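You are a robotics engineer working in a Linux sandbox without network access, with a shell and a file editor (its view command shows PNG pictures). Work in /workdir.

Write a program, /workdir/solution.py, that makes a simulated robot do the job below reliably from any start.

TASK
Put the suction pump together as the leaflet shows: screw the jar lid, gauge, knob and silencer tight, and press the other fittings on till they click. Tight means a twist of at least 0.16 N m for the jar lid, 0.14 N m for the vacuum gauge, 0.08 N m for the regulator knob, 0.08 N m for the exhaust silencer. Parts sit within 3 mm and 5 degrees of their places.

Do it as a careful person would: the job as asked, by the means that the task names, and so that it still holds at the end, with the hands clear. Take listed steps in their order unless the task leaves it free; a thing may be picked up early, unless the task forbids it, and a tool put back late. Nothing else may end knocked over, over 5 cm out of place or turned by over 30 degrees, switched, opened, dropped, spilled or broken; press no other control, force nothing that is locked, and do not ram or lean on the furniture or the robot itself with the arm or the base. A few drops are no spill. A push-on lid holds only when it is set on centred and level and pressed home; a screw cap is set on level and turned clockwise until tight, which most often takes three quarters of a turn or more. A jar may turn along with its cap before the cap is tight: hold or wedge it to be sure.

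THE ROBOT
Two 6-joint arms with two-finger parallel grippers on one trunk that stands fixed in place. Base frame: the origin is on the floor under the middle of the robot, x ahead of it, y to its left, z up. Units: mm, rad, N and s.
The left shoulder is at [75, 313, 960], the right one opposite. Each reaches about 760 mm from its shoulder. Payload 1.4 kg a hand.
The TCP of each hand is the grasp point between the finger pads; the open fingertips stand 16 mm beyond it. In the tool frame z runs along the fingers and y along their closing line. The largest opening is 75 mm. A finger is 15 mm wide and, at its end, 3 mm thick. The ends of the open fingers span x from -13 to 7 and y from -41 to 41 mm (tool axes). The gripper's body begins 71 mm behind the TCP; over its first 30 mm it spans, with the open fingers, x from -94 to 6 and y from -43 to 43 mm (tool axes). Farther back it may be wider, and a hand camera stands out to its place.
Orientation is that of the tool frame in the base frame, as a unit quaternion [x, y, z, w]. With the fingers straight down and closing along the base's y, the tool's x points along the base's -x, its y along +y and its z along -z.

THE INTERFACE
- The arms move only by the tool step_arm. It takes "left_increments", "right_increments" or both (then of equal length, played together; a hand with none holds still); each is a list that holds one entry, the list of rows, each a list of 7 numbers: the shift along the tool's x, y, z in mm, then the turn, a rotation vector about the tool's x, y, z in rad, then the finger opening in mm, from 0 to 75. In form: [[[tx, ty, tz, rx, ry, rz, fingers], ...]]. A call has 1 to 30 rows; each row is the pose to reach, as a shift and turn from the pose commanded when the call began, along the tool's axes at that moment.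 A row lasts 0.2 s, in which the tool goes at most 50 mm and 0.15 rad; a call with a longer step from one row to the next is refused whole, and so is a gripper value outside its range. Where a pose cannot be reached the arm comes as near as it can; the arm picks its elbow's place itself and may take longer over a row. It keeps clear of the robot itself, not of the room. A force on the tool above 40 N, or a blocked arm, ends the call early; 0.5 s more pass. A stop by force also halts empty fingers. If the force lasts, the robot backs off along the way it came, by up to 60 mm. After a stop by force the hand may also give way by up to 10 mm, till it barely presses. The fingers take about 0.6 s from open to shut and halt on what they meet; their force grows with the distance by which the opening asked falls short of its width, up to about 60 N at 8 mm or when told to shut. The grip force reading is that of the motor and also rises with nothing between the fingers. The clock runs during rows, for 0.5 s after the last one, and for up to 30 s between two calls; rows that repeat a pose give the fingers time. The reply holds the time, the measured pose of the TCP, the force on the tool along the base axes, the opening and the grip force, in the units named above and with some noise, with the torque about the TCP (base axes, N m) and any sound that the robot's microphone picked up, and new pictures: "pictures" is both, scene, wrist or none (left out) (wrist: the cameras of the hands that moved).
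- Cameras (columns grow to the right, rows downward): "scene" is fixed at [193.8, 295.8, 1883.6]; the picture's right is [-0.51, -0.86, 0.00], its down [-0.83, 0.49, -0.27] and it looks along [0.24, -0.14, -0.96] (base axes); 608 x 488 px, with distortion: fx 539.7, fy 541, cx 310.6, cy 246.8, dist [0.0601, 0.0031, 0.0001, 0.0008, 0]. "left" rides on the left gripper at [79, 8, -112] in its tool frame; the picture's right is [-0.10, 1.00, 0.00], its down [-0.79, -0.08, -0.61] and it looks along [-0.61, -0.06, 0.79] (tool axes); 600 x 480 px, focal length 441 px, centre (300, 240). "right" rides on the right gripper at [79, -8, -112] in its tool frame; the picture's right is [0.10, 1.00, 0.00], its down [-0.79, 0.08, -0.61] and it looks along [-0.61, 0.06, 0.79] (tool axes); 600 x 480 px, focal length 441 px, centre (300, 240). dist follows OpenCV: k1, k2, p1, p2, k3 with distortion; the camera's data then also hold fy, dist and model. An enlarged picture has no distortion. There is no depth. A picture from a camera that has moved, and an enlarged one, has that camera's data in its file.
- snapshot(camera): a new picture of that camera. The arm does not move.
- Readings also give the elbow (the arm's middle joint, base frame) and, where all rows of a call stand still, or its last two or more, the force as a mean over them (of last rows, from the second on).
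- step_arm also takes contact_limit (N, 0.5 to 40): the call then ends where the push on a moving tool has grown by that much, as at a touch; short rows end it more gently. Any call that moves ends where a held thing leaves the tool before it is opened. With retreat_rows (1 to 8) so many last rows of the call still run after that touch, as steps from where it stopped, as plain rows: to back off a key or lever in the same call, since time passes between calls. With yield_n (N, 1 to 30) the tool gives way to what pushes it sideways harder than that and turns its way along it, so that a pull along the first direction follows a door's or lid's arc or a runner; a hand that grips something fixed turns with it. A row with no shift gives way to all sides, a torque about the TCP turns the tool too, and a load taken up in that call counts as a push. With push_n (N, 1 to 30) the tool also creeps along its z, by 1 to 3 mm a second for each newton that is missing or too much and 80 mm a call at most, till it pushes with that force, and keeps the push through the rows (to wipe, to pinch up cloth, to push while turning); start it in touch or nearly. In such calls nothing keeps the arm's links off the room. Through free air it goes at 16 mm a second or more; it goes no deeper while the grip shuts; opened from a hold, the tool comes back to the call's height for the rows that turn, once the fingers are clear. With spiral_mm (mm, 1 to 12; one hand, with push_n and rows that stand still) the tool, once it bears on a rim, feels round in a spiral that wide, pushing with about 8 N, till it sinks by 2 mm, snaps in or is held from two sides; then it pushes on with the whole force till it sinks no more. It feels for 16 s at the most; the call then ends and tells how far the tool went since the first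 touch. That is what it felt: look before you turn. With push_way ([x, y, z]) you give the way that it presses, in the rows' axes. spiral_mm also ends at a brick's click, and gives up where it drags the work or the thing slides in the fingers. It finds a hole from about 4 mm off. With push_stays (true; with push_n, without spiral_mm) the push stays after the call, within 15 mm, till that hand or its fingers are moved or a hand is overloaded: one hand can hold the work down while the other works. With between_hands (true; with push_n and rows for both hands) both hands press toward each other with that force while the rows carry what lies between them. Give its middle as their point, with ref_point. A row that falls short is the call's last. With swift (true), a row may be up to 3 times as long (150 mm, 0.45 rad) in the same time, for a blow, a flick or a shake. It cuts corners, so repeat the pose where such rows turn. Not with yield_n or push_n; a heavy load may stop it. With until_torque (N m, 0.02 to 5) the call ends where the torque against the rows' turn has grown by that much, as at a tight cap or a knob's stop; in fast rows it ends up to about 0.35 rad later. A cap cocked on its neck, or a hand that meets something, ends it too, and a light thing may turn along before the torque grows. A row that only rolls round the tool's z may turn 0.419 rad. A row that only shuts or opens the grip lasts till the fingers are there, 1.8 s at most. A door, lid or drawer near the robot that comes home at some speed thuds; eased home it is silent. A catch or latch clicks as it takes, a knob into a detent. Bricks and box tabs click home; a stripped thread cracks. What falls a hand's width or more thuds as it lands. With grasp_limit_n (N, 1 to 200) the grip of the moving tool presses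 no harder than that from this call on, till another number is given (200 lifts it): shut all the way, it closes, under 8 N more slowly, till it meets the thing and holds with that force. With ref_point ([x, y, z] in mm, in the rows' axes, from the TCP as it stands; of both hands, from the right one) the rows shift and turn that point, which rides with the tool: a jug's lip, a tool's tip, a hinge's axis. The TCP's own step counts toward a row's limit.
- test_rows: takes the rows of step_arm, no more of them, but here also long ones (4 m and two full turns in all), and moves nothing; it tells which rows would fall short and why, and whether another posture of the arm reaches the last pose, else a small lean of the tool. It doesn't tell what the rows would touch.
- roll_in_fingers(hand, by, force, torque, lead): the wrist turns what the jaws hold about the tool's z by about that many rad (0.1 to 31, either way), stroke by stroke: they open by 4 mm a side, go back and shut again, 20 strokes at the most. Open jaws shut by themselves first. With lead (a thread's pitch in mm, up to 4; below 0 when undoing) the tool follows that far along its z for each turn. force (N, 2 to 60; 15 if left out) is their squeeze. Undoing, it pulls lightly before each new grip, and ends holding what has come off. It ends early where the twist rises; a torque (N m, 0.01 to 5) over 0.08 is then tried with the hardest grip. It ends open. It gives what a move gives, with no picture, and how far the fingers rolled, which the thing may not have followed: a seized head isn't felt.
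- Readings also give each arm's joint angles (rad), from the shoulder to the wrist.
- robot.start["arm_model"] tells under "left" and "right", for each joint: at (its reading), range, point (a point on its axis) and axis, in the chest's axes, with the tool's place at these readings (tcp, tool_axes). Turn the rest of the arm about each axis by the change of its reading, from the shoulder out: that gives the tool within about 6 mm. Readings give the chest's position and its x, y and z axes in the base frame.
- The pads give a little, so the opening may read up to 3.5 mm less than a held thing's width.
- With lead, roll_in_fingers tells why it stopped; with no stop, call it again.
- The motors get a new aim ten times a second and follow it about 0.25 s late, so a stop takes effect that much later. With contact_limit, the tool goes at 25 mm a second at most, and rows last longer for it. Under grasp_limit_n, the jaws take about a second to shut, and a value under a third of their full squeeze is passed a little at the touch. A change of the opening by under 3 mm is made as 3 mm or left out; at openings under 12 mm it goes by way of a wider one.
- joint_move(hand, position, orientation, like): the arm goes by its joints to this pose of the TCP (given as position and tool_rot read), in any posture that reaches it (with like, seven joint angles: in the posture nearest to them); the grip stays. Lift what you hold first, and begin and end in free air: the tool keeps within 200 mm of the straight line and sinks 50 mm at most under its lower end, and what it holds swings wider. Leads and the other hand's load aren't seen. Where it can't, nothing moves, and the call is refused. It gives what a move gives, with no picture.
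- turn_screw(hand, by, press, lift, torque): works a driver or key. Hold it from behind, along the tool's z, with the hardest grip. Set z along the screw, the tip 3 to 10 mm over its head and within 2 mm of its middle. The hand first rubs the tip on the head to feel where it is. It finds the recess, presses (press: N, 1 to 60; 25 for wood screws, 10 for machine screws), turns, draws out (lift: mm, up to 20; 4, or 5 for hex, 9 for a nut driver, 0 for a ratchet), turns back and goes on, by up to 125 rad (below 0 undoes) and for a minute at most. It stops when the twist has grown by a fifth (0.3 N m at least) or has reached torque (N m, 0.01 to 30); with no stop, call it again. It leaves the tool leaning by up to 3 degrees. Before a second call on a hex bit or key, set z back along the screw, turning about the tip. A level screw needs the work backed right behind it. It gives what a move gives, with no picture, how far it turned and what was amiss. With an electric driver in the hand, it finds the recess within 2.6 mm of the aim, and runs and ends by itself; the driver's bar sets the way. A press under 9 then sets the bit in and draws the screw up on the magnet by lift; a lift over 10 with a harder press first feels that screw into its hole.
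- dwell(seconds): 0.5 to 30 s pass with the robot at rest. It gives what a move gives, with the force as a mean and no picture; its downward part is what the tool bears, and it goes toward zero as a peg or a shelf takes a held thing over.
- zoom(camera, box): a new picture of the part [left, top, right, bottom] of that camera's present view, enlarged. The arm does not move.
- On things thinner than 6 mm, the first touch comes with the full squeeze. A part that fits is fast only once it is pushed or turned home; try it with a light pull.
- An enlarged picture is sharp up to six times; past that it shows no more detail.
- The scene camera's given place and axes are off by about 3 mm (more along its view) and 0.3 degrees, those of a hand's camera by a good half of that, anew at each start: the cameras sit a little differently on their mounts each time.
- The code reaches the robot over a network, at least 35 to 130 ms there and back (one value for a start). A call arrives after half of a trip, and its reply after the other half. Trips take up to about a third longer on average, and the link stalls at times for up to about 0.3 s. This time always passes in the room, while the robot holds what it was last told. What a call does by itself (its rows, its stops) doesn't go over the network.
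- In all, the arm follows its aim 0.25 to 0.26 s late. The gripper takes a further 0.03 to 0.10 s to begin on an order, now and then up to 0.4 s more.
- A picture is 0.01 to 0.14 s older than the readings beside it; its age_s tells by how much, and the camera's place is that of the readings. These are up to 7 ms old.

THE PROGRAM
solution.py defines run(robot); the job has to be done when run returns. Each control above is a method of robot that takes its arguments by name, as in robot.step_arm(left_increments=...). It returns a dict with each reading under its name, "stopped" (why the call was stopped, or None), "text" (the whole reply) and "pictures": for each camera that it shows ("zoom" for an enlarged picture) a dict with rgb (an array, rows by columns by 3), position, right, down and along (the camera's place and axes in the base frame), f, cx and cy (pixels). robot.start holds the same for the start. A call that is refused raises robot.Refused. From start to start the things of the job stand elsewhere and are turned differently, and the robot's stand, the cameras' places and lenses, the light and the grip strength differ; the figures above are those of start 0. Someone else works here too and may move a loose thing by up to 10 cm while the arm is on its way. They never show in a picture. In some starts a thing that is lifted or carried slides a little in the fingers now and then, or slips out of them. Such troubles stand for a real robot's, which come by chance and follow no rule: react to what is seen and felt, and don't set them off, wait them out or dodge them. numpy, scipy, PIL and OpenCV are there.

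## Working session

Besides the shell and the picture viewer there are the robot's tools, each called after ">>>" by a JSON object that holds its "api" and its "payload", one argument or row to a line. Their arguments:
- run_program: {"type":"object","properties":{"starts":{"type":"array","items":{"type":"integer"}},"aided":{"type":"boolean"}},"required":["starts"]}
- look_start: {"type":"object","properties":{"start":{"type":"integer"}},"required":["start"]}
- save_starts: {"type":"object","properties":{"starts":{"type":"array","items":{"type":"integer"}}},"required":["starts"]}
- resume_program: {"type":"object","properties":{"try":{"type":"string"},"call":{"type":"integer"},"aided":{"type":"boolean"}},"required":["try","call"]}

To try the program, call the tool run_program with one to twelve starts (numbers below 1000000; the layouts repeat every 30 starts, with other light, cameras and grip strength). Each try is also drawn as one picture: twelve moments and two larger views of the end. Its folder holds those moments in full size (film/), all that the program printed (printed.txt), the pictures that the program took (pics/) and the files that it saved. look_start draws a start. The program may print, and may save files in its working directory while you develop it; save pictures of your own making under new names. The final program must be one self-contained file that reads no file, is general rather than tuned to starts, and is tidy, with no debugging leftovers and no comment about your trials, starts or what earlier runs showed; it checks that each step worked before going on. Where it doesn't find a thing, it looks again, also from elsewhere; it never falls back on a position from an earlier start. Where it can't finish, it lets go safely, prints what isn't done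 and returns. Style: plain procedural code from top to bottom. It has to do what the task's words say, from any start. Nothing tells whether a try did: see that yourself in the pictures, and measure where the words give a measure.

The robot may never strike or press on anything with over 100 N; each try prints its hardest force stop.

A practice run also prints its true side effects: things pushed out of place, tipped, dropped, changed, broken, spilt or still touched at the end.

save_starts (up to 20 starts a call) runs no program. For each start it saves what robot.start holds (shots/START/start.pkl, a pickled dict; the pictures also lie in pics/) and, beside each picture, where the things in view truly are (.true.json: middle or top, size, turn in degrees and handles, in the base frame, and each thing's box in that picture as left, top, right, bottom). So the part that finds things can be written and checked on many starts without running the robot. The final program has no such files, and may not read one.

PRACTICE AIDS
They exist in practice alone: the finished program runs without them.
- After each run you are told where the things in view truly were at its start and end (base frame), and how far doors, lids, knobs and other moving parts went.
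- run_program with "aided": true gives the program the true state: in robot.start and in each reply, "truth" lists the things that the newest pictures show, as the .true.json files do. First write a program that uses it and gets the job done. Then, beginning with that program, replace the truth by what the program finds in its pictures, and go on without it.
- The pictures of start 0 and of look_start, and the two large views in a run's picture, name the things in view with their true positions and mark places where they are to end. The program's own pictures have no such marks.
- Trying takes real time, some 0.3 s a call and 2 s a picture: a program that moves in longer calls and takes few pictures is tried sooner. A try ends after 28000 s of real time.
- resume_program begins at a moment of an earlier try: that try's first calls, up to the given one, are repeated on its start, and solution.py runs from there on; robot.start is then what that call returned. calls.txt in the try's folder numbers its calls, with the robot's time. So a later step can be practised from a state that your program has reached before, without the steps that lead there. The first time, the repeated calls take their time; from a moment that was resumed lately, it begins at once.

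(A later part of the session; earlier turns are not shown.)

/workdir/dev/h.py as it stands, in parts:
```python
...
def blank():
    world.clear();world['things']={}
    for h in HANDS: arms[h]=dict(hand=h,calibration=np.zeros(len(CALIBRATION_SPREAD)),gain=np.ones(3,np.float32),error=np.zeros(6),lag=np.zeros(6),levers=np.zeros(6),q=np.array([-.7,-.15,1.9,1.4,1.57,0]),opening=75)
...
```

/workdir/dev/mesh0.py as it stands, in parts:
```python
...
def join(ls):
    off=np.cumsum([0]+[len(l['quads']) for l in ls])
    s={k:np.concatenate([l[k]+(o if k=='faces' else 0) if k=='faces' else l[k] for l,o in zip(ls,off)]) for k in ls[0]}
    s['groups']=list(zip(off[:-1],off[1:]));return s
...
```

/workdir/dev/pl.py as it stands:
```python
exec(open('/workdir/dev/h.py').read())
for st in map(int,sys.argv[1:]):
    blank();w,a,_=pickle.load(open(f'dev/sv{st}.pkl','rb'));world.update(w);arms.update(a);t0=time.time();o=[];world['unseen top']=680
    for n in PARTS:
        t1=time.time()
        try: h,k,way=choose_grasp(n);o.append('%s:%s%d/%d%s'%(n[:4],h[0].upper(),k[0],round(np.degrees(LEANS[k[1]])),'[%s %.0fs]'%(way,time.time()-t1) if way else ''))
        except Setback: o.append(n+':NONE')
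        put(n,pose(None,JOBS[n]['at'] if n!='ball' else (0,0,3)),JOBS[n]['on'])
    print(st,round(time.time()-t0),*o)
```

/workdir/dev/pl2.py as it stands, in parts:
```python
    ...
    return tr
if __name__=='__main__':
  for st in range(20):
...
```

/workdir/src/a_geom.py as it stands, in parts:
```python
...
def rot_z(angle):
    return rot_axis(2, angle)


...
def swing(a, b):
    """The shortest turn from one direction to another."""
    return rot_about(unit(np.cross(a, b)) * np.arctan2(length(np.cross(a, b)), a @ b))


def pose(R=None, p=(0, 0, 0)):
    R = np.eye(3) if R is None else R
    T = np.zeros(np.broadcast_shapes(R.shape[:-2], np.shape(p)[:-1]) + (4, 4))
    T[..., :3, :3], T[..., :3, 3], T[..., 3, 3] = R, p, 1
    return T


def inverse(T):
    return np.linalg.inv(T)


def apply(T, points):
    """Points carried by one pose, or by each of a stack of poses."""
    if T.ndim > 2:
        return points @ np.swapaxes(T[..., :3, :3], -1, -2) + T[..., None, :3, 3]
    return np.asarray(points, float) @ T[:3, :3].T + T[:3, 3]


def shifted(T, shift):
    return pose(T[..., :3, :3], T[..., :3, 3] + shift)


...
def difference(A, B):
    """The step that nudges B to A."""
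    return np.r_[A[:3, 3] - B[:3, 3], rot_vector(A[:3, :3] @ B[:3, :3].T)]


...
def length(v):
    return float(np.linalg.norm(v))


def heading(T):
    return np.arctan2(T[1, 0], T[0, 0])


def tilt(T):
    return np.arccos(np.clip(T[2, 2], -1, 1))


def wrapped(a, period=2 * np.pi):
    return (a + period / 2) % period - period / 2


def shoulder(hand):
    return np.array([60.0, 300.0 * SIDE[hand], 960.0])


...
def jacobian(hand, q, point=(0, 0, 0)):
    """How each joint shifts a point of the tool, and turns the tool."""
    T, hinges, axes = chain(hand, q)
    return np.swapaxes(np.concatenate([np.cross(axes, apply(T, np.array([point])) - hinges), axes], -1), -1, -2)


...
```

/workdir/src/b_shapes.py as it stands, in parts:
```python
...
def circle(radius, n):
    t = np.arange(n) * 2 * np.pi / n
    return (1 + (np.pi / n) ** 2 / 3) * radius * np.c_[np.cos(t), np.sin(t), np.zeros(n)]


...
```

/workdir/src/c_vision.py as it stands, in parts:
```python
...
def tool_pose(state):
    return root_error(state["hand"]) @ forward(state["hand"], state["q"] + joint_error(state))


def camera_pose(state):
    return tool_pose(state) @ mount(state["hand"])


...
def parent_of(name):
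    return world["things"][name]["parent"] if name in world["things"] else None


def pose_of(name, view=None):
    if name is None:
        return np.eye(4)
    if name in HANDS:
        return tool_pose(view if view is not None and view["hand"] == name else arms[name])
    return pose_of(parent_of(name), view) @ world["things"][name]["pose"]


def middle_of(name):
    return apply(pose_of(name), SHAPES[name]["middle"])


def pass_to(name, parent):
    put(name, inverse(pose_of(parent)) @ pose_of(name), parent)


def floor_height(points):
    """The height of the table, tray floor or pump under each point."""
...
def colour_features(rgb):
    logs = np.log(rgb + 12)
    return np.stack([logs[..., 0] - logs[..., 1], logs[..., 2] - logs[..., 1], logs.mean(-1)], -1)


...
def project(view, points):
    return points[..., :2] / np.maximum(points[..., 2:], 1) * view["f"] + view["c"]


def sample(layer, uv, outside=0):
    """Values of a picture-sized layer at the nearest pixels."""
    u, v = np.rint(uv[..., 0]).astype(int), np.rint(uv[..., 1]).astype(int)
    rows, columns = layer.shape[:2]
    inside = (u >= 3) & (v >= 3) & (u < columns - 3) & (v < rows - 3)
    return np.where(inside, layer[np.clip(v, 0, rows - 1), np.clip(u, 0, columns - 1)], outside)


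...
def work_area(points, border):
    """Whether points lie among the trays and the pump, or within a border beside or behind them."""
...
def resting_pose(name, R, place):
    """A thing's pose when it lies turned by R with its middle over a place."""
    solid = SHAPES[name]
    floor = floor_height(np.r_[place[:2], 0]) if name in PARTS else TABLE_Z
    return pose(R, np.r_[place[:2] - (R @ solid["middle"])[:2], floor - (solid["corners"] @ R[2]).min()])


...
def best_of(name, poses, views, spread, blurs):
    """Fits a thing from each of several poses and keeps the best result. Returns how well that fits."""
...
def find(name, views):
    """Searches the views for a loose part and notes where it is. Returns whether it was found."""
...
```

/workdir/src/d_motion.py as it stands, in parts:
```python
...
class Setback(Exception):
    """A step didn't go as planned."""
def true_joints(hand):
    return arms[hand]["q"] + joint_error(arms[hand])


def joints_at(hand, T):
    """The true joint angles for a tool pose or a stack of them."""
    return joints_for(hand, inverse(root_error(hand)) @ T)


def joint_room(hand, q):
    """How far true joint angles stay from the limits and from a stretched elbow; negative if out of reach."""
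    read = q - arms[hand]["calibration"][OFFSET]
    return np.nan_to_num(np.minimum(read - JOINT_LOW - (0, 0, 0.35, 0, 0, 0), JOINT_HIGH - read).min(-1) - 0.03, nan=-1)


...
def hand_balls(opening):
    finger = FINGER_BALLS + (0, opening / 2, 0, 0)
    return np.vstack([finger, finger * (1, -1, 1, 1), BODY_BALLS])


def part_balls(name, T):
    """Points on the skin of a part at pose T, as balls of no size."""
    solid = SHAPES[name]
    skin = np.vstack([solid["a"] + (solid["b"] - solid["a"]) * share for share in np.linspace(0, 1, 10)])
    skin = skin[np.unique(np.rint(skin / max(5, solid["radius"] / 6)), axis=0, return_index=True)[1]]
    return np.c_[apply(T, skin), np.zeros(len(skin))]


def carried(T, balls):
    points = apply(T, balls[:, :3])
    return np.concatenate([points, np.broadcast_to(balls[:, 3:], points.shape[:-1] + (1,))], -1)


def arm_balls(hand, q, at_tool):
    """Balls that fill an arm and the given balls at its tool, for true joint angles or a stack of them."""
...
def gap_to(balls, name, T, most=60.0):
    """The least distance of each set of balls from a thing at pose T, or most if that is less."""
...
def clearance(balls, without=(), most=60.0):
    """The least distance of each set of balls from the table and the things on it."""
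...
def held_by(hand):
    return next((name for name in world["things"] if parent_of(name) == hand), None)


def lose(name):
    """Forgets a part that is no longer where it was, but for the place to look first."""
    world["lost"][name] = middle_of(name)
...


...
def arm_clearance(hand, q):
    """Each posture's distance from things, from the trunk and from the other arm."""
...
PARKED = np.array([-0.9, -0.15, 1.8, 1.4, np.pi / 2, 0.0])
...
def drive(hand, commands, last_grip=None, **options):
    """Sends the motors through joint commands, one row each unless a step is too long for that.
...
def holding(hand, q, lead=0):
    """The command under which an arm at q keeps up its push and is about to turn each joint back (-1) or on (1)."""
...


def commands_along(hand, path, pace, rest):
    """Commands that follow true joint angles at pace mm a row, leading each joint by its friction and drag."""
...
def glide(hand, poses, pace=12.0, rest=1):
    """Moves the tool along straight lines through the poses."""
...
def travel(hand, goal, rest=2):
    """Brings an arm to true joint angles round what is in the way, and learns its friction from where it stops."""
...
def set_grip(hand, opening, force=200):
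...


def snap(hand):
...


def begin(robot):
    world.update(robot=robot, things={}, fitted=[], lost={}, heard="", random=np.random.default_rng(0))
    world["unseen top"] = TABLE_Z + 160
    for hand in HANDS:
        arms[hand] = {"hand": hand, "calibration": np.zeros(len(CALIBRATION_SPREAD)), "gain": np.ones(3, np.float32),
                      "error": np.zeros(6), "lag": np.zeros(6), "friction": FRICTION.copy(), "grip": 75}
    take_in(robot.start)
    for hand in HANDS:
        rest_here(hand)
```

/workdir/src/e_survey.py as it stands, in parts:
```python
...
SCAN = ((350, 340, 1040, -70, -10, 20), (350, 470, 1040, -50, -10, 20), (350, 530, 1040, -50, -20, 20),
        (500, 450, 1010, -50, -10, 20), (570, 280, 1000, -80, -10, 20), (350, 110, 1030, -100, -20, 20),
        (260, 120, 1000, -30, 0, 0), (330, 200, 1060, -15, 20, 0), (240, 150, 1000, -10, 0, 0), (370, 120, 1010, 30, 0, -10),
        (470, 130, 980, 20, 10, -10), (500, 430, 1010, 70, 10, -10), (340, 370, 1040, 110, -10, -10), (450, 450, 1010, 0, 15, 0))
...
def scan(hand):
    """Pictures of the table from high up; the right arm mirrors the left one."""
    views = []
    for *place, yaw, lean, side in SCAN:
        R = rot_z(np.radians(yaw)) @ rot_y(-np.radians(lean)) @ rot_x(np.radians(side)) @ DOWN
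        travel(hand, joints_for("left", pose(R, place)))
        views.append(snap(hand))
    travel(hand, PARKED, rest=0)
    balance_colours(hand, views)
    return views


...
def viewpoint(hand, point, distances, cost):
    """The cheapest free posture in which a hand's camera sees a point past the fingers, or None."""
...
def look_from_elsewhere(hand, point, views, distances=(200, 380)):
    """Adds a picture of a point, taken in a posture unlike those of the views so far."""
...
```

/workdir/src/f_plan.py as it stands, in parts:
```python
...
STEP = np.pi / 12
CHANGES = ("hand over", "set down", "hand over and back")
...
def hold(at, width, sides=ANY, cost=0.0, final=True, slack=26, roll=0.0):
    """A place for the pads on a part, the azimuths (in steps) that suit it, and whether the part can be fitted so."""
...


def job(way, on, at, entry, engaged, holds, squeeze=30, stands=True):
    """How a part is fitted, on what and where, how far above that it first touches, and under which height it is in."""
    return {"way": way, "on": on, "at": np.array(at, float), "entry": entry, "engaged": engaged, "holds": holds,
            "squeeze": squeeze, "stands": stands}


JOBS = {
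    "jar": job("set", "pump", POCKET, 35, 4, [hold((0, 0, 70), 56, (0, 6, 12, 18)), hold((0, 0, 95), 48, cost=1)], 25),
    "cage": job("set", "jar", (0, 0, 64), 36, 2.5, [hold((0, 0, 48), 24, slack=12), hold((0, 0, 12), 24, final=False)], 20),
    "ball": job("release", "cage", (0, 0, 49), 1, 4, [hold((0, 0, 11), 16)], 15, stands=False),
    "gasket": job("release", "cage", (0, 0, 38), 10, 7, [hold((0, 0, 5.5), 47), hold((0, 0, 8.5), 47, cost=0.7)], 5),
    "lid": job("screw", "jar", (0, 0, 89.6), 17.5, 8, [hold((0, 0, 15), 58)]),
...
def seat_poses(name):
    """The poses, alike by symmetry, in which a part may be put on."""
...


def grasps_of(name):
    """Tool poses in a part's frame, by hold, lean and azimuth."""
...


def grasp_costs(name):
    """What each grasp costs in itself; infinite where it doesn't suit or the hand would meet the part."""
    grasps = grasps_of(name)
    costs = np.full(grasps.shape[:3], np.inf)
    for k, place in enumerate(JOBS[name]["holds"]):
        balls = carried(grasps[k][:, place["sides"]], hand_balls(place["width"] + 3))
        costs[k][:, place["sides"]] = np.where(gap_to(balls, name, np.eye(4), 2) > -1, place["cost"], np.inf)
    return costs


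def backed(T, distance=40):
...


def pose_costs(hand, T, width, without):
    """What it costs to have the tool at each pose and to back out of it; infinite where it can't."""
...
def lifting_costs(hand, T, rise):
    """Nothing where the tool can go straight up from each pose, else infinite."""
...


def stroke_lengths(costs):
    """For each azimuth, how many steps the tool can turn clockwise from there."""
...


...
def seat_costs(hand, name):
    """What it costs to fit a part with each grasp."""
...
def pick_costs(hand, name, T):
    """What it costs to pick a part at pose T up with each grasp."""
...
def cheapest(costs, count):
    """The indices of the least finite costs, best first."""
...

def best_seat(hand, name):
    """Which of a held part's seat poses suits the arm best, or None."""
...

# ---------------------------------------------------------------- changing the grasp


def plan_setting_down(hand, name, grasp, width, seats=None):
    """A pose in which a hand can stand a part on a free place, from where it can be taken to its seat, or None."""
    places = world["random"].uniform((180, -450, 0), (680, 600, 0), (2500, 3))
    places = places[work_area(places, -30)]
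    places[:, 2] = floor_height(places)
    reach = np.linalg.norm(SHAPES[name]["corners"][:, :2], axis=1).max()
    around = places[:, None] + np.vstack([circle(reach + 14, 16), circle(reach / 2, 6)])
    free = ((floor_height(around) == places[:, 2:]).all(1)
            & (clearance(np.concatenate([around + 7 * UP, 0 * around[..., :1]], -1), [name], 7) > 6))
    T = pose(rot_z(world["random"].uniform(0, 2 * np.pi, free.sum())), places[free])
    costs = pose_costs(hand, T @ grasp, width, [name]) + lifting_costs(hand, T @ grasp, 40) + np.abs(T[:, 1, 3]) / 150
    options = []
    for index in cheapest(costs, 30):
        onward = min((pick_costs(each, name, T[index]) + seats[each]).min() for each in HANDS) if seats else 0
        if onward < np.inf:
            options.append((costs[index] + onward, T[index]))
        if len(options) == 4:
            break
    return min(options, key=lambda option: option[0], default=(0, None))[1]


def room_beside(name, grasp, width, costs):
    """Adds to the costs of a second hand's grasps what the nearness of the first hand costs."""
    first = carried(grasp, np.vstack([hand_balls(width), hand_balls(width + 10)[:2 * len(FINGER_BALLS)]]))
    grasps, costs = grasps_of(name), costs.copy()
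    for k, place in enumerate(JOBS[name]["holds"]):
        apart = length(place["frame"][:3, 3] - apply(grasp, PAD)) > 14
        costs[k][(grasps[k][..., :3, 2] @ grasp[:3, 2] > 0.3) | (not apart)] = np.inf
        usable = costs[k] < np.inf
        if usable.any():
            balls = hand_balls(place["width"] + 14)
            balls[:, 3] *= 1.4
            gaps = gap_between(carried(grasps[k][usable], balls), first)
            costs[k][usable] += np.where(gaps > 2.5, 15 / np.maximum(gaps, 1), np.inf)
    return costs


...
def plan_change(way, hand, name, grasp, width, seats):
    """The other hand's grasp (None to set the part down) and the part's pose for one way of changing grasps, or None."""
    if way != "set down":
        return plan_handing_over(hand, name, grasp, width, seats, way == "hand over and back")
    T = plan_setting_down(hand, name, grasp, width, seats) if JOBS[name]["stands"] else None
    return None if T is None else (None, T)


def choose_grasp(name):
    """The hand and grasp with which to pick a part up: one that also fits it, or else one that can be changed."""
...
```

View /workdir/start0/pics/000_scene.png

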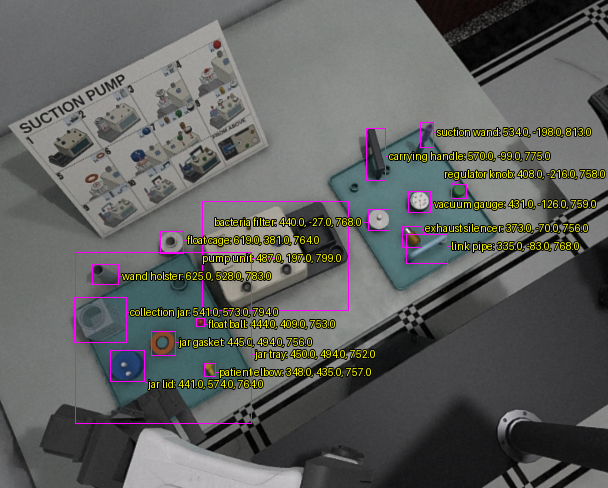

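```bash
cd /workdir && cp src/g_hands.py dev/g_hands_old.py && cat > src/g_hands.py <<'EOF'

# ---------------------------------------------------------------- looking closely

IN_HAND = (1, 0.3, 1, 0.006, 0.02, 0.006)
SLID = (8, 0.5, 8, 0.03, 0.3, 0.03)
OFFERED = (5, 5, 5, 0.02, 0.02, 0.02)
SEATED = (1, 1, 3, 0.02, 0.02, 0.05)
TURNING = FIXED[:5] + (0.1,)


def anchors():
    """The things whose places are sure, with how far each may still be off."""
    fitted = {name: TURNING if name == "lid" else FIXED for name in world["fitted"]}
    return {**dict.fromkeys(LANDMARKS, SETTLED), **fitted}


def refit(name, view, spread, wider):
    """Fits a thing to a view near where it was, or farther off if that is clearly better. Returns how well it fits."""
    was = pose_of(name)
    near = best_of(name, [was], [view], spread, MEDIUM)
    kept = dict(world["things"][name])
    far = best_of(name, [was], [view], wider, WIDE)
    if far < near + 0.1:
        world["things"][name] = kept
    return max(near, far)


def look(hand):
    """Takes a picture, and corrects by it the pose of the arm and of what it holds."""
    view = snap(hand)
    if held_by(hand):
        refit(held_by(hand), view, IN_HAND, SLID)
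    share, count = fit([view], anchors())["pump"]
    if count > 100 and share < 0.3:
        view["error"][:] = 0
        refit("pump", view, SETTLED, STANDING)
        fit([view], anchors())
    arms[hand]["error"] = view["error"]
    return view


def search(name):
    """Looks for a part round the place where it was last, and then all over the table."""
    views, place = [], world["lost"].pop(name, None)
    world["unseen top"] = TABLE_Z + 100
    try:
        if place is not None:
            place[2] = floor_height(place) + 30
            hand = min(HANDS, key=lambda each: length(shoulder(each) - place))
            clear_away(OTHER[hand])
            if not held_by(hand):
                arms[hand]["grip"] = 75
            for _ in range(4):
                look_from_elsewhere(hand, place, views, (260, 380))
            fit(views, anchors())
        if not views or not find(name, views):
            for hand in HANDS:
                if not held_by(hand):
                    clear_away(OTHER[hand])
                    views += scan(hand)
            fit(views, anchors())
            find(name, views)
    finally:
        world["unseen top"] = TABLE_Z - 60


# ---------------------------------------------------------------- fine moves

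LANDING = np.array([0.002, 0.004, 0.004, 0.003, 0.003, 0.003])


def trim(hand, goal, point, weights):
    """Brings the tool nearer to a goal pose with as few joints as will do, while friction holds the others."""
    arm, offset, stuck = arms[hand], pose(None, apply(inverse(goal), point)), np.zeros(6)
    weights = np.array(weights)
    for _ in range(4):
        here, before = tool_pose(arm), arm["q"]
        miss = weights * difference(goal @ offset, here @ offset)
        effects = weights[:, None] * jacobian(hand, true_joints(hand), offset[:3, 3])
        options = [(miss @ miss - 0.6, None)]
        for count in (1, 2, 3, 4):
            for joints in map(list, combinations(range(6), count)):
                step = np.zeros(6)
                step[joints] = np.linalg.lstsq(effects[:, joints], miss, rcond=None)[0]
                options.append((((effects @ step - miss) ** 2).sum() + ((effects * LANDING)[:, joints] ** 2).sum() / 2, step))
        step = min(options, key=lambda option: option[0])[1]
        if step is None:
            return
        lead = np.sign(step) * (1 + 0.25 * np.maximum(stuck * np.sign(step), 0))
        drive(hand, [holding(hand, before + step, lead)] * 2)
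        stuck += np.sign(step) * (np.abs(arm["q"] - before) < 0.4 * np.abs(step))


def bear(hand, force):
    """Makes the arm, where it is, push down with a force."""
    arm = arms[hand]
    arm["push"] = -force * UP
    goal = holding(hand, arm["q"])
    drive(hand, np.vstack([np.linspace(arm["command"], goal, 4)[1:], goal]))


def clear_away(hand):
    if length(true_joints(hand) - PARKED) > 0.3:
        travel(hand, PARKED, rest=0)


# ---------------------------------------------------------------- taking and letting go


def roomy_opening(T, name, width, slack):
    """The widest useful opening at which the fingers keep clear of other things."""
    openings = np.minimum(width + np.linspace(slack, 10, 4), 75)
    gaps = [clearance(carried(shifted(T, 9 * UP), hand_balls(opening)), [name], 5) for opening in openings]
    return float(openings[np.argmax(gaps)])


def approach(hand, name, index):
    """Brings the open hand to just short of a grasp, and looks."""
    goal, place = pose_of(name) @ grasps_of(name)[index], JOBS[name]["holds"][index[0]]
    slack = 14 if parent_of(name) in HANDS else place["slack"]
    arms[hand]["grip"] = roomy_opening(goal, name, place["width"], slack)
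    travel(hand, joints_at(hand, backed(goal)))
    return look(hand)


def take(hand, name, index):
    """Closes a hand, which has approached a part, on it."""
    arm, grasp, place = arms[hand], grasps_of(name)[index], JOBS[name]["holds"][index[0]]
    goal = pose_of(name) @ grasp
    glide(hand, [backed(goal, 30), goal])
    trim(hand, goal, apply(goal, PAD), (0.6, 0.6, 0.6, 20, 20, 20))
    held = inverse(tool_pose(arm)) @ pose_of(name)
    set_grip(hand, 0, JOBS[name]["squeeze"])
    if not -5 < arm["opening"] - place["width"] < 2.5:
        raise Setback(f"the fingers closed to {arm['opening']:.0f} mm, which isn't its width")
    centre = apply(held, place["frame"][:3, 3])
    squared = pose(swing(held[:3, :3] @ grasp[:3, 1], np.array([0, 1.0, 0])), centre * (1, 0, 1))
    put(name, squared @ shifted(held, -centre), hand)
    arm["hold"] = place


def let_go(hand, name, slack=20):
    T = tool_pose(arms[hand])
    set_grip(hand, roomy_opening(T, name, arms[hand]["opening"] + 2, slack))
    glide(hand, [backed(T, 36)], rest=2)


def pick(name):
    hand, index, world["change"] = choose_grasp(name)
    clear_away(OTHER[hand])
    view = approach(hand, name, index)
    was = middle_of(name)
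    if best_of(name, [pose_of(name)], [view], RESTING, WIDE[1:]) < 0.7 * KINDS[name]["proof"]:
        lose(name)
        raise Setback("it isn't where it was")
    if length(middle_of(name) - was) > 8:
        raise Setback("it has shifted")
    take(hand, name, index)
    glide(hand, [shifted(tool_pose(arms[hand]), 45 * UP)], rest=0)


def hand_over(hand, name, index, T):
    """Holds a part out at pose T, where the other hand takes it with a grasp."""
    travel(hand, joints_at(hand, T @ grasp_on(name)))
    look(hand)
    view = approach(OTHER[hand], name, index)
    held = dict(world["things"][name])
    best_of(name, [pose_of(name)], [view], OFFERED, WIDE)
    try:
        take(OTHER[hand], name, index)
    except Setback:
        world["things"][name] = held
        raise
    let_go(hand, name, 10)


def set_down(hand, name, T):
    """Sets a held part down at pose T."""
    travel(hand, joints_at(hand, shifted(T, 35 * UP) @ grasp_on(name)))
    look(hand)
    goal = T @ grasp_on(name)
    glide(hand, [shifted(goal, 8 * UP)], rest=0)
    glide(hand, [shifted(goal, -2 * UP)], 4)
    put(name, resting_pose(name, T[:3, :3], middle_of(name)))
    let_go(hand, name)


def change_grasp(hand, name):
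    """Passes a part that can't be fitted as it is held to the other hand, or stands it where it can be taken anew."""
    seats = {each: seat_costs(each, name) for each in HANDS}
    for way in sorted(CHANGES, key=lambda way: way != world["change"]):
        plan = plan_change(way, hand, name, grasp_on(name), arms[hand]["hold"]["width"], seats)
        if plan:
            world["change"] = None
            index, T = plan
            return set_down(hand, name, T) if index is None else hand_over(hand, name, index, T)
    lay_aside(hand, name)


def lay_aside(hand, name):
    """Lays a held part on a free place, just as it hangs in the hand."""
    grasp = grasp_on(name)
    T = plan_setting_down(hand, name, grasp, arms[hand]["opening"], DOWN @ grasp[:3, :3].T)
    if T is None:
        raise Setback("there is no free place for it")
    set_down(hand, name, T)


# ---------------------------------------------------------------- putting on


def tool_over(name, seat, height):
    return shifted(seat_poses(name)[seat], height * UP) @ grasp_on(name)


def offset_of(name):
    """Where a part is in relation to its seat."""
    return pose_of(name)[:3, 3] - seat_poses(name)[0][:3, 3]


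def lead_in(hand, name, seat, aside):
    """Holds a part just over its seat, looks, and lets it down gently. Returns whether it went in."""
    entry, low = JOBS[name]["entry"], JOBS[name]["engaged"] - 5
    glide(hand, [tool_over(name, seat, entry + 16), tool_over(name, seat, entry + 5)], rest=2)
    look(hand)
    keyed = KINDS[name]["period"] and JOBS[name]["way"] != "screw"
    trim(hand, shifted(tool_over(name, seat, entry + 5), aside), pose_of(name)[:3, 3], (1.3, 1.3, 0.2, 35, 35, 50 if keyed else 1))
    for height, pace in ((entry - 8, 4), (low, 7)) if entry - 12 > low else ((low, 4),):
        glide(hand, [shifted(tool_over(name, seat, height), aside)], pace)
        if offset_of(name)[2] > height + 5:
            return False
    return length(offset_of(name)[:2]) < 3.5


def press_home(hand, name):
    """Pushes a part harder and harder until it clicks. Returns whether it did."""
    set_grip(hand, 0)
    world["heard"] = ""
    for force in (6, 14, 22, 28, 33, 38):
        bear(hand, force)
        borne = arms[hand]["force"][2]
        if "snap" in world["heard"] or not 0.3 * force < borne < 33 or length(offset_of(name)[:2]) > 8:
            break
    bear(hand, 0)
    return "snap" in world["heard"]


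def turn(hand, name, T, angles, pace, rest=0, **options):
    """Takes the tool round a part's seat, through angles counted clockwise from pose T. Returns whether torque stopped it."""
    centre = pose(None, seat_poses(name)[0][:3, 3])
    poses = centre @ pose(rot_z(-angles)) @ inverse(centre) @ T
    return drive(hand, commands_along(hand, joints_at(hand, poses), pace, rest), **options)


def start_thread(hand, name, seat):
    """Turns a part on to its thread under a light push. Returns whether it then withstands a light pull."""
    arm, T = arms[hand], shifted(tool_over(name, seat, 0), offset_of(name))
    costs = pose_costs(hand, shifted(seat_poses(name), UP) @ grasp_on(name), arm["opening"] - 2, [name])
    arm["push"] = -4 * UP
    turn(hand, name, T, np.linspace(0.05, STEP * np.clip(stroke_lengths(costs)[seat], 1, 3), 8), 25, until_torque=0.3)
    arm["push"] = 0 * UP
    if JOBS[name]["on"] == "pump":
        T = tool_pose(arm)
        glide(hand, [shifted(T, 9 * UP)], 5)
        if tool_pose(arm)[2, 3] - T[2, 3] > 5:
            return False
    bear(hand, 0)
    return True


def put_on(hand, name, seat):
    """Brings a held part to its seat, presses it home or starts its thread if it has one, and lets it go."""
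    work = JOBS[name]
    travel(hand, joints_at(hand, tool_over(name, seat, work["entry"] + 22)))
    look(hand)
    for attempt in range(7):
        aside = rot_z(2.4 * attempt) @ (0.9 * np.sqrt(max(attempt - 1, 0)), 0, 0)
        if (lead_in(hand, name, seat, aside) and (work["way"] != "press" or press_home(hand, name))
                and (work["way"] != "screw" or start_thread(hand, name, seat))):
            put(name, seat_poses(name)[seat] @ pose(None, (0, 0, work["left at"])))
            pass_to(name, work["on"])
            return let_go(hand, name)
    raise Setback("it doesn't go in")


def tighten(name):
    """Screws a started part down stroke by stroke, until two strokes running end at the torque of a tight thread."""
    hand, index, angle = plan_strokes(name)
    arm, width = arms[hand], JOBS[name]["holds"][0]["width"]
    clear_away(OTHER[hand])
    approach(hand, name, index)
    T, wide, stops = pose_of(name) @ grasps_of(name)[index], min(width + 18, 75), 0
    glide(hand, [backed(T, 30), T])
    for _ in range(int(9 * 2 * np.pi / angle)):
        set_grip(hand, 0, TWIST / width)
        if abs(arm["opening"] - width) > 5:
            lose(name)
            raise Setback("it has come off its thread")
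        stopped = turn(hand, name, T, np.linspace(0.05, angle, 30), 25 if stops else 42, until_torque=0.3)
        stops = stops + 1 if stopped else 0
        if stops == 2:
            let_go(hand, name)
            return hand
        set_grip(hand, wide)
        reached = angle / 2 - wrapped(heading(tool_pose(arm) @ inverse(T)) + angle / 2)
        turn(hand, name, T, np.linspace(reached, 0, 30), 70, rest=1, swift=True)
    raise Setback("it doesn't get tight")


TWIST = 1250
EOF
cat > src/h_main.py <<'EOF'

# ---------------------------------------------------------------- the job


def check_ball(hand):
    """Looks down the cage for the ball."""
    mouth = seat_poses("ball")[0][:3, 3]
    goal = viewpoint(hand, mouth, (180, 280), lambda q, sight: sight[:, 2] + 0.01 * np.linalg.norm(q - arms[hand]["q"], axis=1))
    if goal is None:
        raise Setback("the cage can't be looked into")
    travel(hand, goal)
    view = look(hand)
    uv = project(view, apply(inverse(camera_pose(view)), mouth + np.vstack([circle(r, 16) for r in (3, 6, 8)])))
    return (sample(colour_features(view["image"])[..., 0], uv) > 0.25).mean() > 0.08


def check_seat(hand, name):
    """Looks at a part that has just been put on. Returns whether it sits as it should."""
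    view, on = look(hand), JOBS[name]["on"]
    seat = shifted(pose_of(name), -offset_of(name))
    if name == "lid":
        best_of(name, seat_poses(name), [view], TURNING, NARROW)
        seat = pose_of(name)
    share = best_of(name, [seat], [view], SEATED, MEDIUM)
    seen, offset = pose_of(name), offset_of(name)
    put(name, inverse(pose_of(on)) @ seat, on)
    print("   seat", name, round(share, 2), offset.round(1), np.degrees(tilt(seen)).round(1))
    return share > 0.12


def finish(name, hand):
    """Tightens a part that is on its seat if it is screwed, and checks it."""
    if JOBS[name]["way"] == "screw":
        hand = tighten(name)
    if not (check_ball(hand) if name == "ball" else check_seat(hand, name)):
        lose(name)
        raise Setback("it isn't on its seat")
    world["fitted"].append(name)


def recover():
    """Brings both hands back into free air after a setback."""
    for hand in sorted(HANDS, key=lambda each: held_by(each) is not None):
        arm, name = arms[hand], held_by(hand)
        if arm["push"].any():
            bear(hand, 0)
        if name and arm["opening"] < arm["hold"]["width"] - 7:
            lose(name)
        if not held_by(hand) and arm["grip"] < arm["opening"] - 3:
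            set_grip(hand, min(arm["opening"] + 14, 75))
        if arm_clearance(hand, true_joints(hand)) < 12:
            T = tool_pose(arm)
            ways = [backed(T, 35), shifted(T, 35 * UP), backed(T, 15), shifted(T, 15 * UP)]
            ways = [way for way in (ways[1::2] if held_by(hand) else ways) if joint_room(hand, joints_at(hand, way)) > -0.03]
            if ways:
                glide(hand, ways[:1])


def advance(name):
    """Takes a part one step further: finds it, picks it up, changes the grasp on it, puts it on or finishes it."""
    holder = parent_of(name)
    if name not in world["things"]:
        search(name)
    elif holder is None:
        pick(name)
    elif holder in HANDS:
        clear_away(OTHER[holder])
        seat = None if world["change"] else best_seat(holder, name)
        if seat is None:
            change_grasp(holder, name)
        else:
            put_on(holder, name, seat)
    else:
        finish(name, min(HANDS, key=lambda hand: length(pose_of(hand)[:3, 3] - middle_of(name))))


def attempt(what, step, *arguments):
    """Runs a step, and tells of a setback in it. Returns whether there was none."""
    try:
        step(*arguments)
    except (Setback, world["robot"].Refused) as setback:
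        print(f"{what}: {setback}")
        return False
    return True


def assemble(name):
    for _ in range(16):
        if name in world["fitted"]:
            return
        if not attempt(name, advance, name):
            attempt("backing off", recover)
    if parent_of(name) in HANDS:
        attempt(name, lay_aside, parent_of(name), name)


def run(robot):
    begin(robot)
    if attempt("looking round", survey) or attempt("looking round again", survey):
        for name in PARTS:
            if JOBS[name]["on"] in ["pump"] + world["fitted"]:
                assemble(name)
    for hand in HANDS:
        attempt("parking", clear_away, hand)
    missing = [name for name in PARTS if name not in world["fitted"]]
    print("Not fitted: " + ", ".join(missing) if missing else "The pump is assembled.")
EOF
python - <<'EOF'
import re
p='/workdir/src/f_plan.py';s=open(p).read()
s=s.replace('''def job(way, on, at, entry, engaged, holds, squeeze=30, stands=True):''','''def job(way, on, at, entry, engaged, holds, squeeze=30, stands=True, left_at=0):''')
s=s.replace('''"squeeze": squeeze, "stands": stands}''','''"squeeze": squeeze, "stands": stands, "left at": 3 if way == "screw" else left_at}''')
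s=s.replace('''[hold((0, 0, 11), 16)], 15, stands=False),''','''[hold((0, 0, 11), 16)], 15, stands=False, left_at=-46),''')
s=s.replace('''job("release", "cage", (0, 0, 49), 1, 4''','''job("set", "cage", (0, 0, 49), 1, 4''').replace('''job("release", "cage", (0, 0, 38), 10, 7,''','''job("set", "cage", (0, 0, 38), 10, 8,''').replace('36, 2.5, [','36, 3, [')
s=s.replace('''def grasp_costs(name):''','''def grasp_on(name):
    """The tool's pose in the frame of the part that it holds."""
    return inverse(world["things"][name]["pose"])


def grasp_costs(name):''')
old=s[s.index('def plan_setting_down'):s.index('def room_beside')]
new='''def plan_setting_down(hand, name, grasp, width, R, seats=None):
    """A free pose in which a hand can set a part down, tilted by R, and from which it can go to its seats; or None."""
    places = world["random"].uniform((180, -450, 0), (680, 600, 0), (2500, 3))
    places = places[work_area(places, -30)]
    places[:, 2] = floor_height(places)
    reach = np.linalg.norm((SHAPES[name]["corners"] - SHAPES[name]["middle"]) @ R[:2].T, axis=1).max()
    around = places[:, None] + np.vstack([circle(reach + 14, 16), circle(reach / 2, 6)])
    free = ((floor_height(around) == places[:, 2:]).all(1)
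            & (clearance(np.concatenate([around + 7 * UP, 0 * around[..., :1]], -1), [name], 7) > 6))
    if not free.any():
        return None
    T = np.array([resting_pose(name, rot_z(world["random"].uniform(0, 2 * np.pi)) @ R, place) for place in places[free]])
    costs = pose_costs(hand, T @ grasp, width, [name]) + lifting_costs(hand, T @ grasp, 40) + np.abs(T[:, 1, 3]) / 150
    options = []
    for index in cheapest(costs, 30):
        onward = min((pick_costs(each, name, T[index]) + seats[each]).min() for each in HANDS) if seats else 0
        if onward < np.inf:
            options.append((costs[index] + onward, T[index]))
        if len(options) == 4:
            break
    return min(options, key=lambda option: option[0], default=(0, None))[1]


'''
s=s.replace(old,new)
s=s.replace('plan_setting_down(hand, name, grasp, width, seats) if','plan_setting_down(hand, name, grasp, width, np.eye(3), seats) if')
s=s.replace('''

# ---------------------------------------------------------------- changing the grasp
''','''

def plan_strokes(name):
    """The hand, the grasp and the angle of the longest easy stroke for screwing a started part down."""
    tools, width = pose_of(name) @ grasps_of(name)[0], JOBS[name]["holds"][0]["width"]
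    costs = np.array([pose_costs(hand, tools, min(width + 8, 65), [name]) for hand in HANDS]) + grasp_costs(name)[0]
    worst = np.maximum.accumulate([np.roll(costs, k, -1) for k in range(13)])[1:]
    for steps, k, *index in cheapest(worst + 30 / np.arange(1, 13)[:, None, None, None], 1):
        return HANDS[k], (0, *index), STEP * (steps + 1)
    raise Setback("no hand can turn it")


# ---------------------------------------------------------------- changing the grasp
''')
open(p,'w').write(s)
p='/workdir/src/d_motion.py';s=open(p).read()
s=s.replace('lost={}, heard=""','lost={}, change=None, heard=""')
open(p,'w').write(s)
p='/workdir/src/e_survey.py';s=open(p).read()
s=s.replace('''    views = []
    for *place, yaw, lean, side in SCAN:''','''    views, arms[hand]["grip"] = [], 75
    for *place, yaw, lean, side in SCAN:''')
open(p,'w').write(s)
EOF
time python dev/pl.py 0 1 2 3 4 7 8 9 11 13
```

```text
0 11 jar:L0/30 cage:L0/30 ball:L0/0 gask:L0/10 lid:L0/20 silencer:NONE knob:L0/40 gaug:L0/30 elbo:L0/-11[set down 1s] filt:L0/20 hols:L0/40 pipe:R0/10[hand over and back 1s] wand:R0/30 hand:R3/55[hand over 1s]
1 14 jar:L0/30 cage:L0/40 ball:L0/10 gask:L0/40 lid:L0/40 sile:R0/90 knob:R0/30 gaug:R0/30 elbo:L0/10[set down 1s] filt:R0/30 hols:L0/40 pipe:NONE wand:R0/30 hand:R0/40
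2 11 jar:L0/10 cage:L0/20 ball:L0/0 gask:L0/10 lid:L0/10 sile:R1/75[set down 1s] knob:R0/-11 gaug:R0/10 elbo:L0/10 filt:R0/-33 hols:L0/10 pipe:R1/-110[hand over 0s] wand:NONE hand:R2/-90[hand over and back 1s]
3 6 jar:L0/30 cage:L0/30 ball:L0/0 gask:L0/30 lid:L0/30 sile:R0/-50 knob:L0/30 gaug:R0/30 elbo:L0/30 filt:L0/48 hols:L0/40[set down 2s] pipe:R2/-110[hand over 0s] wand:R0/90 hand:R3/75[hand over 1s]
4 6 jar:L0/20 cage:L0/40 ball:L0/0 gask:L0/10 lid:L0/10 sile:R0/90 knob:R0/20 gaug:R0/40 elbo:L0/-11 filt:R0/30 hols:L0/-11 pipe:R2/-90[hand over 1s] wand:R0/30 hand:R1/-70[hand over 1s]
7 7 jar:L0/10 cage:L0/20 ball:L0/0 gask:L0/20 lid:L0/20 sile:R0/75 knob:R0/10 gaug:R0/10 elbo:L0/20 filt:R0/20 hols:L0/-22 pipe:R0/10[hand over and back 1s] wand:R0/30 hand:R0/20
8 6 jar:L0/10 cage:L0/10 ball:L0/0 gask:L0/0 lid:L0/10 sile:R1/-70[hand over 1s] knob:L0/30 gaug:L0/20 elbo:L1/0 filt:L0/10 hols:L0/30 pipe:R0/30 wand:R0/20 hand:L0/40
9 27 jar:L1/63 cage:L0/55 ball:L0/0 gask:L0/30[set down 2s] lid:L0/10[set down 1s] silencer:NONE knob:L0/40 gaug:R0/30 elbo:L0/48[set down 12s] filt:R0/40 hols:L2/48[set down 2s] pipe:NONE wand:R0/55 hand:R0/30
11 5 jar:L0/10 cage:L0/20 ball:L0/0 gask:L0/0 lid:L0/10 silencer:NONE knob:L0/10 gaug:R0/10 elbo:L0/0 filt:L0/10 hols:L0/30 pipe:R2/-110[hand over 0s] wand:L0/63 hand:R1/-90[hand over 1s]
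13 5 jar:L0/20 cage:L0/30 ball:L0/0 gask:L0/20 lid:L0/20 sile:R0/75 knob:R0/40 gaug:R0/20 elbo:L0/10[set down 1s] filt:R0/20 hols:L0/30 pipe:R2/90[hand over 0s] wand:R0/20 hand:R0/10
real	1m39.809s
user	1m33.318s
sys	0m6.392s
```

```bash
cd /workdir && cat > dev/pl3.py <<'EOF'
exec(open('/workdir/dev/h.py').read())
def upto(st,name):
    blank();w,a,_=pickle.load(open(f'dev/sv{st}.pkl','rb'));world.update(w);arms.update(a);world['unseen top']=680
    for n in PARTS:
        if n==name: break
        put(n,pose(None,JOBS[n]['at'] if n!='ball' else (0,0,3)),JOBS[n]['on'])
if __name__=='__main__':
  for x in sys.argv[1:]:
    st,n=x.split(':');upto(int(st),n)
    print(x,pose_of(n)[:3,3].round(),'z',pose_of(n)[:3,2].round(2),'x',pose_of(n)[:3,0].round(2),'seat',seat_poses(n)[0][:3,3].round(),round(np.degrees(heading(pose_of('pump')))),[(m,round(float(gap_to(part_balls(n,pose_of(n)),m,pose_of(m))))) for m in world['things'] if m!=n and m not in TRAYS and gap_to(part_balls(n,pose_of(n)),m,pose_of(m))<25])
    for h in HANDS:
        S=seat_costs(h,n);P=pick_costs(h,n,pose_of(n))
        f=lambda C:[(k,np.degrees(LEANS[(C[k]<np.inf).any(1)]).round().astype(int).tolist()) for k in range(len(C)) if (C[k]<np.inf).any()]
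        print('  ',h,'seat',f(S),'pick',f(P))
EOF
python dev/pl3.py 0:silencer 9:silencer 11:silencer 1:pipe 9:pipe 2:wand
```

```text
0:silencer [403. -76. 756.] z [-1.   -0.09 -0.  ] x [ 0.09 -1.   -0.  ] seat [488. 299. 840.] 84 [('pipe', 19)]
   left seat [(0, [-50, -33, -22, -11, 0, 10, 20, 30, 40, 48, 55, 63, 75])] pick [(0, [-90]), (1, [-70, -50])]
   right seat [(0, [90])] pick [(0, [-90]), (1, [-110, -90, -70, -50])]
9:silencer [ 517. -146.  755.] z [ 0.24 -0.97 -0.  ] x [ 0.97  0.24 -0.  ] seat [467.  32. 840.] 161 []
   left seat [(0, [-50, -33, -22, -11, 10, 20, 30, 40, 48, 55, 63, 75, 90])] pick []
   right seat [(0, [-50, -33, -22, 20, 30, 40, 48, 55, 63, 75, 90])] pick []
11:silencer [ 533. -177.  756.] z [-0.45  0.89 -0.  ] x [-0.89 -0.45 -0.  ] seat [366.  34. 840.] -90 []
   left seat [(0, [-33, -22, -11, 0, 10, 20, 30, 40, 48, 55, 63, 75])] pick []
   right seat [(0, [-50, -33, -22, -11, 0, 10, 20, 30, 40, 48, 55, 63, 75])] pick [(1, [-50])]
1:pipe [ 409. -247.  742.] z [-0.02 -0.    1.  ] x [ 0.11 -0.99 -0.  ] seat [530.  20. 872.] 144 []
   left seat [(0, [30, 40, 48, 55])] pick [(0, [48, 55, 63])]
   right seat [] pick [(0, [-33, -22, -11, 0, 10, 20, 30, 40, 48]), (1, [-33, -22, -11, 0, 10, 20]), (2, [-22, -11, 0, 10])]
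9:pipe [ 392. -357.  742.] z [-0.04 -0.02  1.  ] x [-0.48 -0.87 -0.04] seat [621.   6. 872.] 161 []
   left seat [(0, [48, 55])] pick []
   right seat [] pick [(0, [-50, -33, -22, -11, 0, 10, 20, 30, 40, 48, 55]), (1, [-33, -22, -11, 0, 10, 20, 30]), (2, [-22, -11, 0, 10, 20, 30, 40, 48])]
2:wand [ 482. -385.  744.] z [-0.    0.01  1.  ] x [0.96 0.28 0.  ] seat [537. 111. 761.] -87 []
   left seat [(0, [-70, -50, -33, -22, 30, 40, 48, 55, 63, 75])] pick []
   right seat [] pick [(0, [-70, -50, -33, -22, -11, 0, 10, 20, 30, 40, 48, 55, 63, 75]), (1, [-70, -50, -33, -22, -11, 0, 10, 20, 30, 40, 48, 55, 63, 75])]
```

```bash
cd /workdir && cat > dev/pl4.py <<'EOF'
exec(open('/workdir/dev/pl3.py').read().split("if __name__")[0])
for x in sys.argv[1:]:
    st,n,h=x.split(':');upto(int(st),n)
    print(x,[(m,pose_of(m)[2,3].round(1),np.degrees(tilt(pose_of(m))).round(2)) for m in LANDMARKS])
    G=grasps_of(n);C=grasp_costs(n)
    for k,pl in enumerate(JOBS[n]['holds']):
        T=pose_of(n)@G[k]
        for i,j in zip(*np.nonzero((T[...,2,2]<-0.7)&(np.abs(T[...,2,1])<0.1))):
            q=joints_at(h,T[i,j]);r=joint_room(h,q)
            if r<0: continue
            at=arm_balls(h,q,hand_balls(pl['width']+10))
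            print(k,round(np.degrees(LEANS[i])),j,C[k,i,j],'room %.2f'%r,[(m,round(float(gap_to(at,m,pose_of(m))),1),round(float(gap_to(at+(0,0,9,0),m,pose_of(m))),1)) for m in world['things'] if m!=n and gap_to(at,m,pose_of(m))<5],lifting_costs(h,T[i,j],50))
EOF
python dev/pl4.py 9:silencer:right 11:silencer:right 0:silencer:right
```

```text
9:silencer:right [('pump', np.float64(736.4), np.float64(0.02)), ('jar tray', np.float64(739.7), np.float64(0.04)), ('fittings tray', np.float64(739.5), np.float64(0.05))]
0 -130 6 0.0 room 0.38 [('pump', -35.0, -26.0), ('fittings tray', -9.6, -1.8)] 0.0
0 -110 6 0.0 room 0.60 [('pump', 3.4, 3.4), ('fittings tray', -5.3, -0.1)] 0.0
0 -90 6 0.0 room 0.57 [('fittings tray', -2.8, 2.4)] 0.0
0 -70 6 0.0 room 0.44 [('fittings tray', -2.6, 1.5)] 0.0
0 -50 6 0.0 room 0.27 [('fittings tray', -0.5, 2.8), ('handle', -0.5, -0.6)] 0.0
0 48 18 0.0 room 0.44 [('fittings tray', -16.3, -7.3), ('wand', -37.2, -37.2), ('gauge', -11.2, -5.0), ('handle', -5.5, -5.2)] 0.0
0 55 18 0.0 room 0.53 [('fittings tray', -3.3, 2.2), ('wand', -25.3, -23.3), ('gauge', -5.0, -5.0), ('handle', -3.4, -3.2)] 0.0
0 63 18 0.0 room 0.60 [('fittings tray', -2.4, 2.4), ('wand', -3.0, -1.1), ('gauge', -3.7, -0.8), ('handle', -0.5, -0.2)] 0.0
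0 75 18 0.0 room 0.63 [('fittings tray', -1.7, 0.8)] 0.0
0 90 18 0.0 room 0.53 [('fittings tray', -0.6, -0.3)] 0.0
0 110 18 0.0 room 0.39 [('pump', -1.9, 2.7), ('fittings tray', -0.8, 1.6)] 0.0
0 130 18 0.0 room 0.22 [('pump', -23.0, -23.0), ('fittings tray', -3.2, 2.2)] 0.0
1 -130 6 0.0 room 0.27 [('pump', -36.3, -27.3), ('fittings tray', -6.8, -1.8)] 0.0
1 -110 6 0.0 room 0.55 [('pump', -16.8, -16.8), ('fittings tray', -6.3, -1.9)] 0.0
1 -90 6 0.0 room 0.62 [('pump', 4.0, 6.1), ('fittings tray', -6.8, -1.1)] 0.0
1 -70 6 0.0 room 0.49 [('fittings tray', -6.8, -3.0)] 0.0
1 -50 6 0.0 room 0.33 [('fittings tray', -7.3, -3.9), ('handle', 0.9, 0.8)] 0.0
1 48 18 0.0 room 0.53 [('fittings tray', -16.3, -7.3), ('wand', -14.6, -14.7), ('gauge', -20.0, -16.0)] 0.0
1 55 18 0.0 room 0.60 [('fittings tray', -6.8, -2.0), ('wand', -0.6, 0.6), ('gauge', -10.2, -7.0)] 0.0
1 63 18 0.0 room 0.65 [('fittings tray', -6.9, -2.0), ('gauge', -7.0, -6.6)] 0.0
1 75 18 0.0 room 0.57 [('fittings tray', -6.7, -1.8), ('gauge', 4.7, 13.5)] 0.0
1 90 18 0.0 room 0.48 [('fittings tray', -6.3, -1.1)] 0.0
1 110 18 0.0 room 0.34 [('pump', -14.5, -6.8), ('fittings tray', -6.8, -1.3)] 0.0
1 130 18 0.0 room 0.16 [('pump', -43.3, -43.3), ('fittings tray', -6.3, -3.2)] 0.0
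11:silencer:right [('pump', np.float64(736.1), np.float64(0.07)), ('jar tray', np.float64(739.8), np.float64(0.02)), ('fittings tray', np.float64(739.7), np.float64(0.01))]
0 -110 6 0.0 room 0.41 [('fittings tray', -5.1, -2.4), ('wand', -26.8, -26.8)] 0.0
0 -90 6 0.0 room 0.60 [('fittings tray', -4.6, -1.9), ('wand', -18.4, -18.4)] 0.0
0 -70 6 0.0 room 0.54 [('fittings tray', -4.6, -2.0)] 0.0
0 -50 6 0.0 room 0.41 [('fittings tray', -4.8, -1.4)] 0.0
0 48 18 0.0 room 0.61 [('fittings tray', -15.5, -13.9), ('filter', -17.2, -11.8), ('handle', -9.7, -7.1)] 0.0
0 55 18 0.0 room 0.65 [('fittings tray', -14.4, -7.5), ('filter', -8.4, -8.8), ('handle', -8.9, 0.1)] 0.0
0 63 18 0.0 room 0.60 [('fittings tray', -4.5, -1.5), ('filter', -5.4, -2.0), ('handle', -0.8, 8.2)] 0.0
0 75 18 0.0 room 0.52 [('fittings tray', -4.8, -1.3)] 0.0
0 90 18 0.0 room 0.43 [('fittings tray', -4.8, -1.9), ('wand', -16.8, -9.2)] 0.0
0 110 18 0.0 room 0.28 [('fittings tray', -5.2, -3.8), ('wand', -9.7, -9.6)] 0.0
0 130 18 0.0 room 0.09 [('fittings tray', -5.1, -2.4), ('wand', -9.2, -9.1)] 0.0
1 -110 6 0.0 room 0.33 [('fittings tray', -2.7, -1.6), ('wand', -18.1, -18.0)] 0.0
1 -90 6 0.0 room 0.57 [('fittings tray', 1.8, 2.2), ('wand', -16.8, -16.7)] 0.0
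1 -70 6 0.0 room 0.60 [('fittings tray', 0.1, 3.4), ('wand', -10.5, -6.6)] 0.0
1 -50 6 0.0 room 0.47 [('fittings tray', -0.5, 3.3)] 0.0
1 48 18 0.0 room 0.64 [('fittings tray', -15.5, -6.5), ('filter', -2.5, -2.3), ('handle', -14.1, -7.9)] 0.0
1 55 18 0.0 room 0.59 [('fittings tray', -4.1, -0.9), ('filter', 1.3, 7.5), ('handle', -6.3, -3.2)] 0.0
1 63 18 0.0 room 0.54 [('fittings tray', -4.1, -0.1), ('handle', 0.5, 8.4)] 0.0
1 75 18 0.0 room 0.47 [('fittings tray', -3.3, 1.7), ('wand', 1.5, 9.9)] 0.0
1 90 18 0.0 room 0.38 [('fittings tray', -1.8, 2.3), ('wand', -5.5, -2.6)] 0.0
1 110 18 0.0 room 0.23 [('fittings tray', 0.4, 3.3), ('wand', -9.3, -5.2)] 0.0
1 130 18 0.0 room 0.04 [('fittings tray', 0.8, 3.4), ('wand', -17.0, -15.2)] inf
0:silencer:right [('pump', np.float64(736.0), np.float64(0.05)), ('jar tray', np.float64(739.9), np.float64(0.01)), ('fittings tray', np.float64(739.7), np.float64(0.04))]
0 -110 6 0.0 room 0.30 [('fittings tray', 3.1, 12.1), ('filter', -8.2, -4.1)] 0.0
0 -90 6 0.0 room 0.80 [('fittings tray', 3.9, 12.9)] 0.0
0 -70 6 0.0 room 0.97 [('fittings tray', 2.0, 11.0), ('pipe', -1.4, 1.4)] 0.0
0 -50 6 0.0 room 0.65 [('fittings tray', 1.1, 10.1), ('pipe', -8.2, -7.3)] 0.0
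1 -110 6 0.0 room 0.18 [('fittings tray', 3.1, 12.1), ('filter', -4.5, 0.0)] 0.0
1 -90 6 0.0 room 0.74 [('fittings tray', 3.9, 12.9)] 0.0
1 -70 6 0.0 room 1.07 [('fittings tray', 2.0, 11.0)] 0.0
1 -50 6 0.0 room 0.73 [('fittings tray', 1.1, 10.1), ('pipe', 1.3, 7.4)] 0.0
```

```bash
cd /workdir && python - <<'EOF'
import json,glob
for f in glob.glob('/workdir/shots/2/pics/*scene*.true.json'):
    d=json.load(open(f));d=d if isinstance(d,list) else d.get('things',d)
    for t in d:
        if t['name'] in('pump unit','exhaust silencer','link pipe','jar tray'): print(t)
import pickle
(w,a),n,tr=pickle.load(open('/workdir/runs/024_start2/cp_knobon.pkl','rb'))
print(w['things']['pump']['pose'][:3,3],[(k,tr[k]['foot_top_z']) for k in ('collection jar','vacuum gauge','regulator knob','jar lid','pump unit')])
EOF
```

```text
{'name': 'pump unit', 'centre': [493.0, -3.0, 799.0], 'size': [270.0, 150.0, 119.0], 'yaw': -87.0, 'tilt': 0, 'foot_top_z': [740.0, 859.0], 'box': [303, 226, 398, 299]}
{'name': 'link pipe', 'centre': [302.0, -277.0, 752.0], 'size': [100.0, 18.0, 48.0], 'yaw': 170.0, 'tilt': 97, 'foot_top_z': [740.0, 764.0], 'box': [301, 327, 347, 346]}
{'name': 'exhaust silencer', 'centre': [379.0, -237.0, 757.0], 'size': [25.0, 25.0, 40.0], 'yaw': 94.0, 'tilt': 90, 'foot_top_z': [744.0, 769.0], 'box': [337, 311, 356, 324]}
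{'name': 'jar tray', 'centre': [396.0, 297.0, 752.0], 'size': [260.0, 300.0, 24.0], 'yaw': -89.0, 'tilt': 0, 'foot_top_z': [740.0, 764.0], 'box': [239, 210, 332, 261]}
[488.35450492  -3.5254444  736.40790175] [('collection jar', [760.0, 860.0]), ('vacuum gauge', [744.0, 774.0]), ('regulator knob', [852.0, 880.0]), ('jar lid', [850.0, 890.0]), ('pump unit', [740.0, 859.0])]
```

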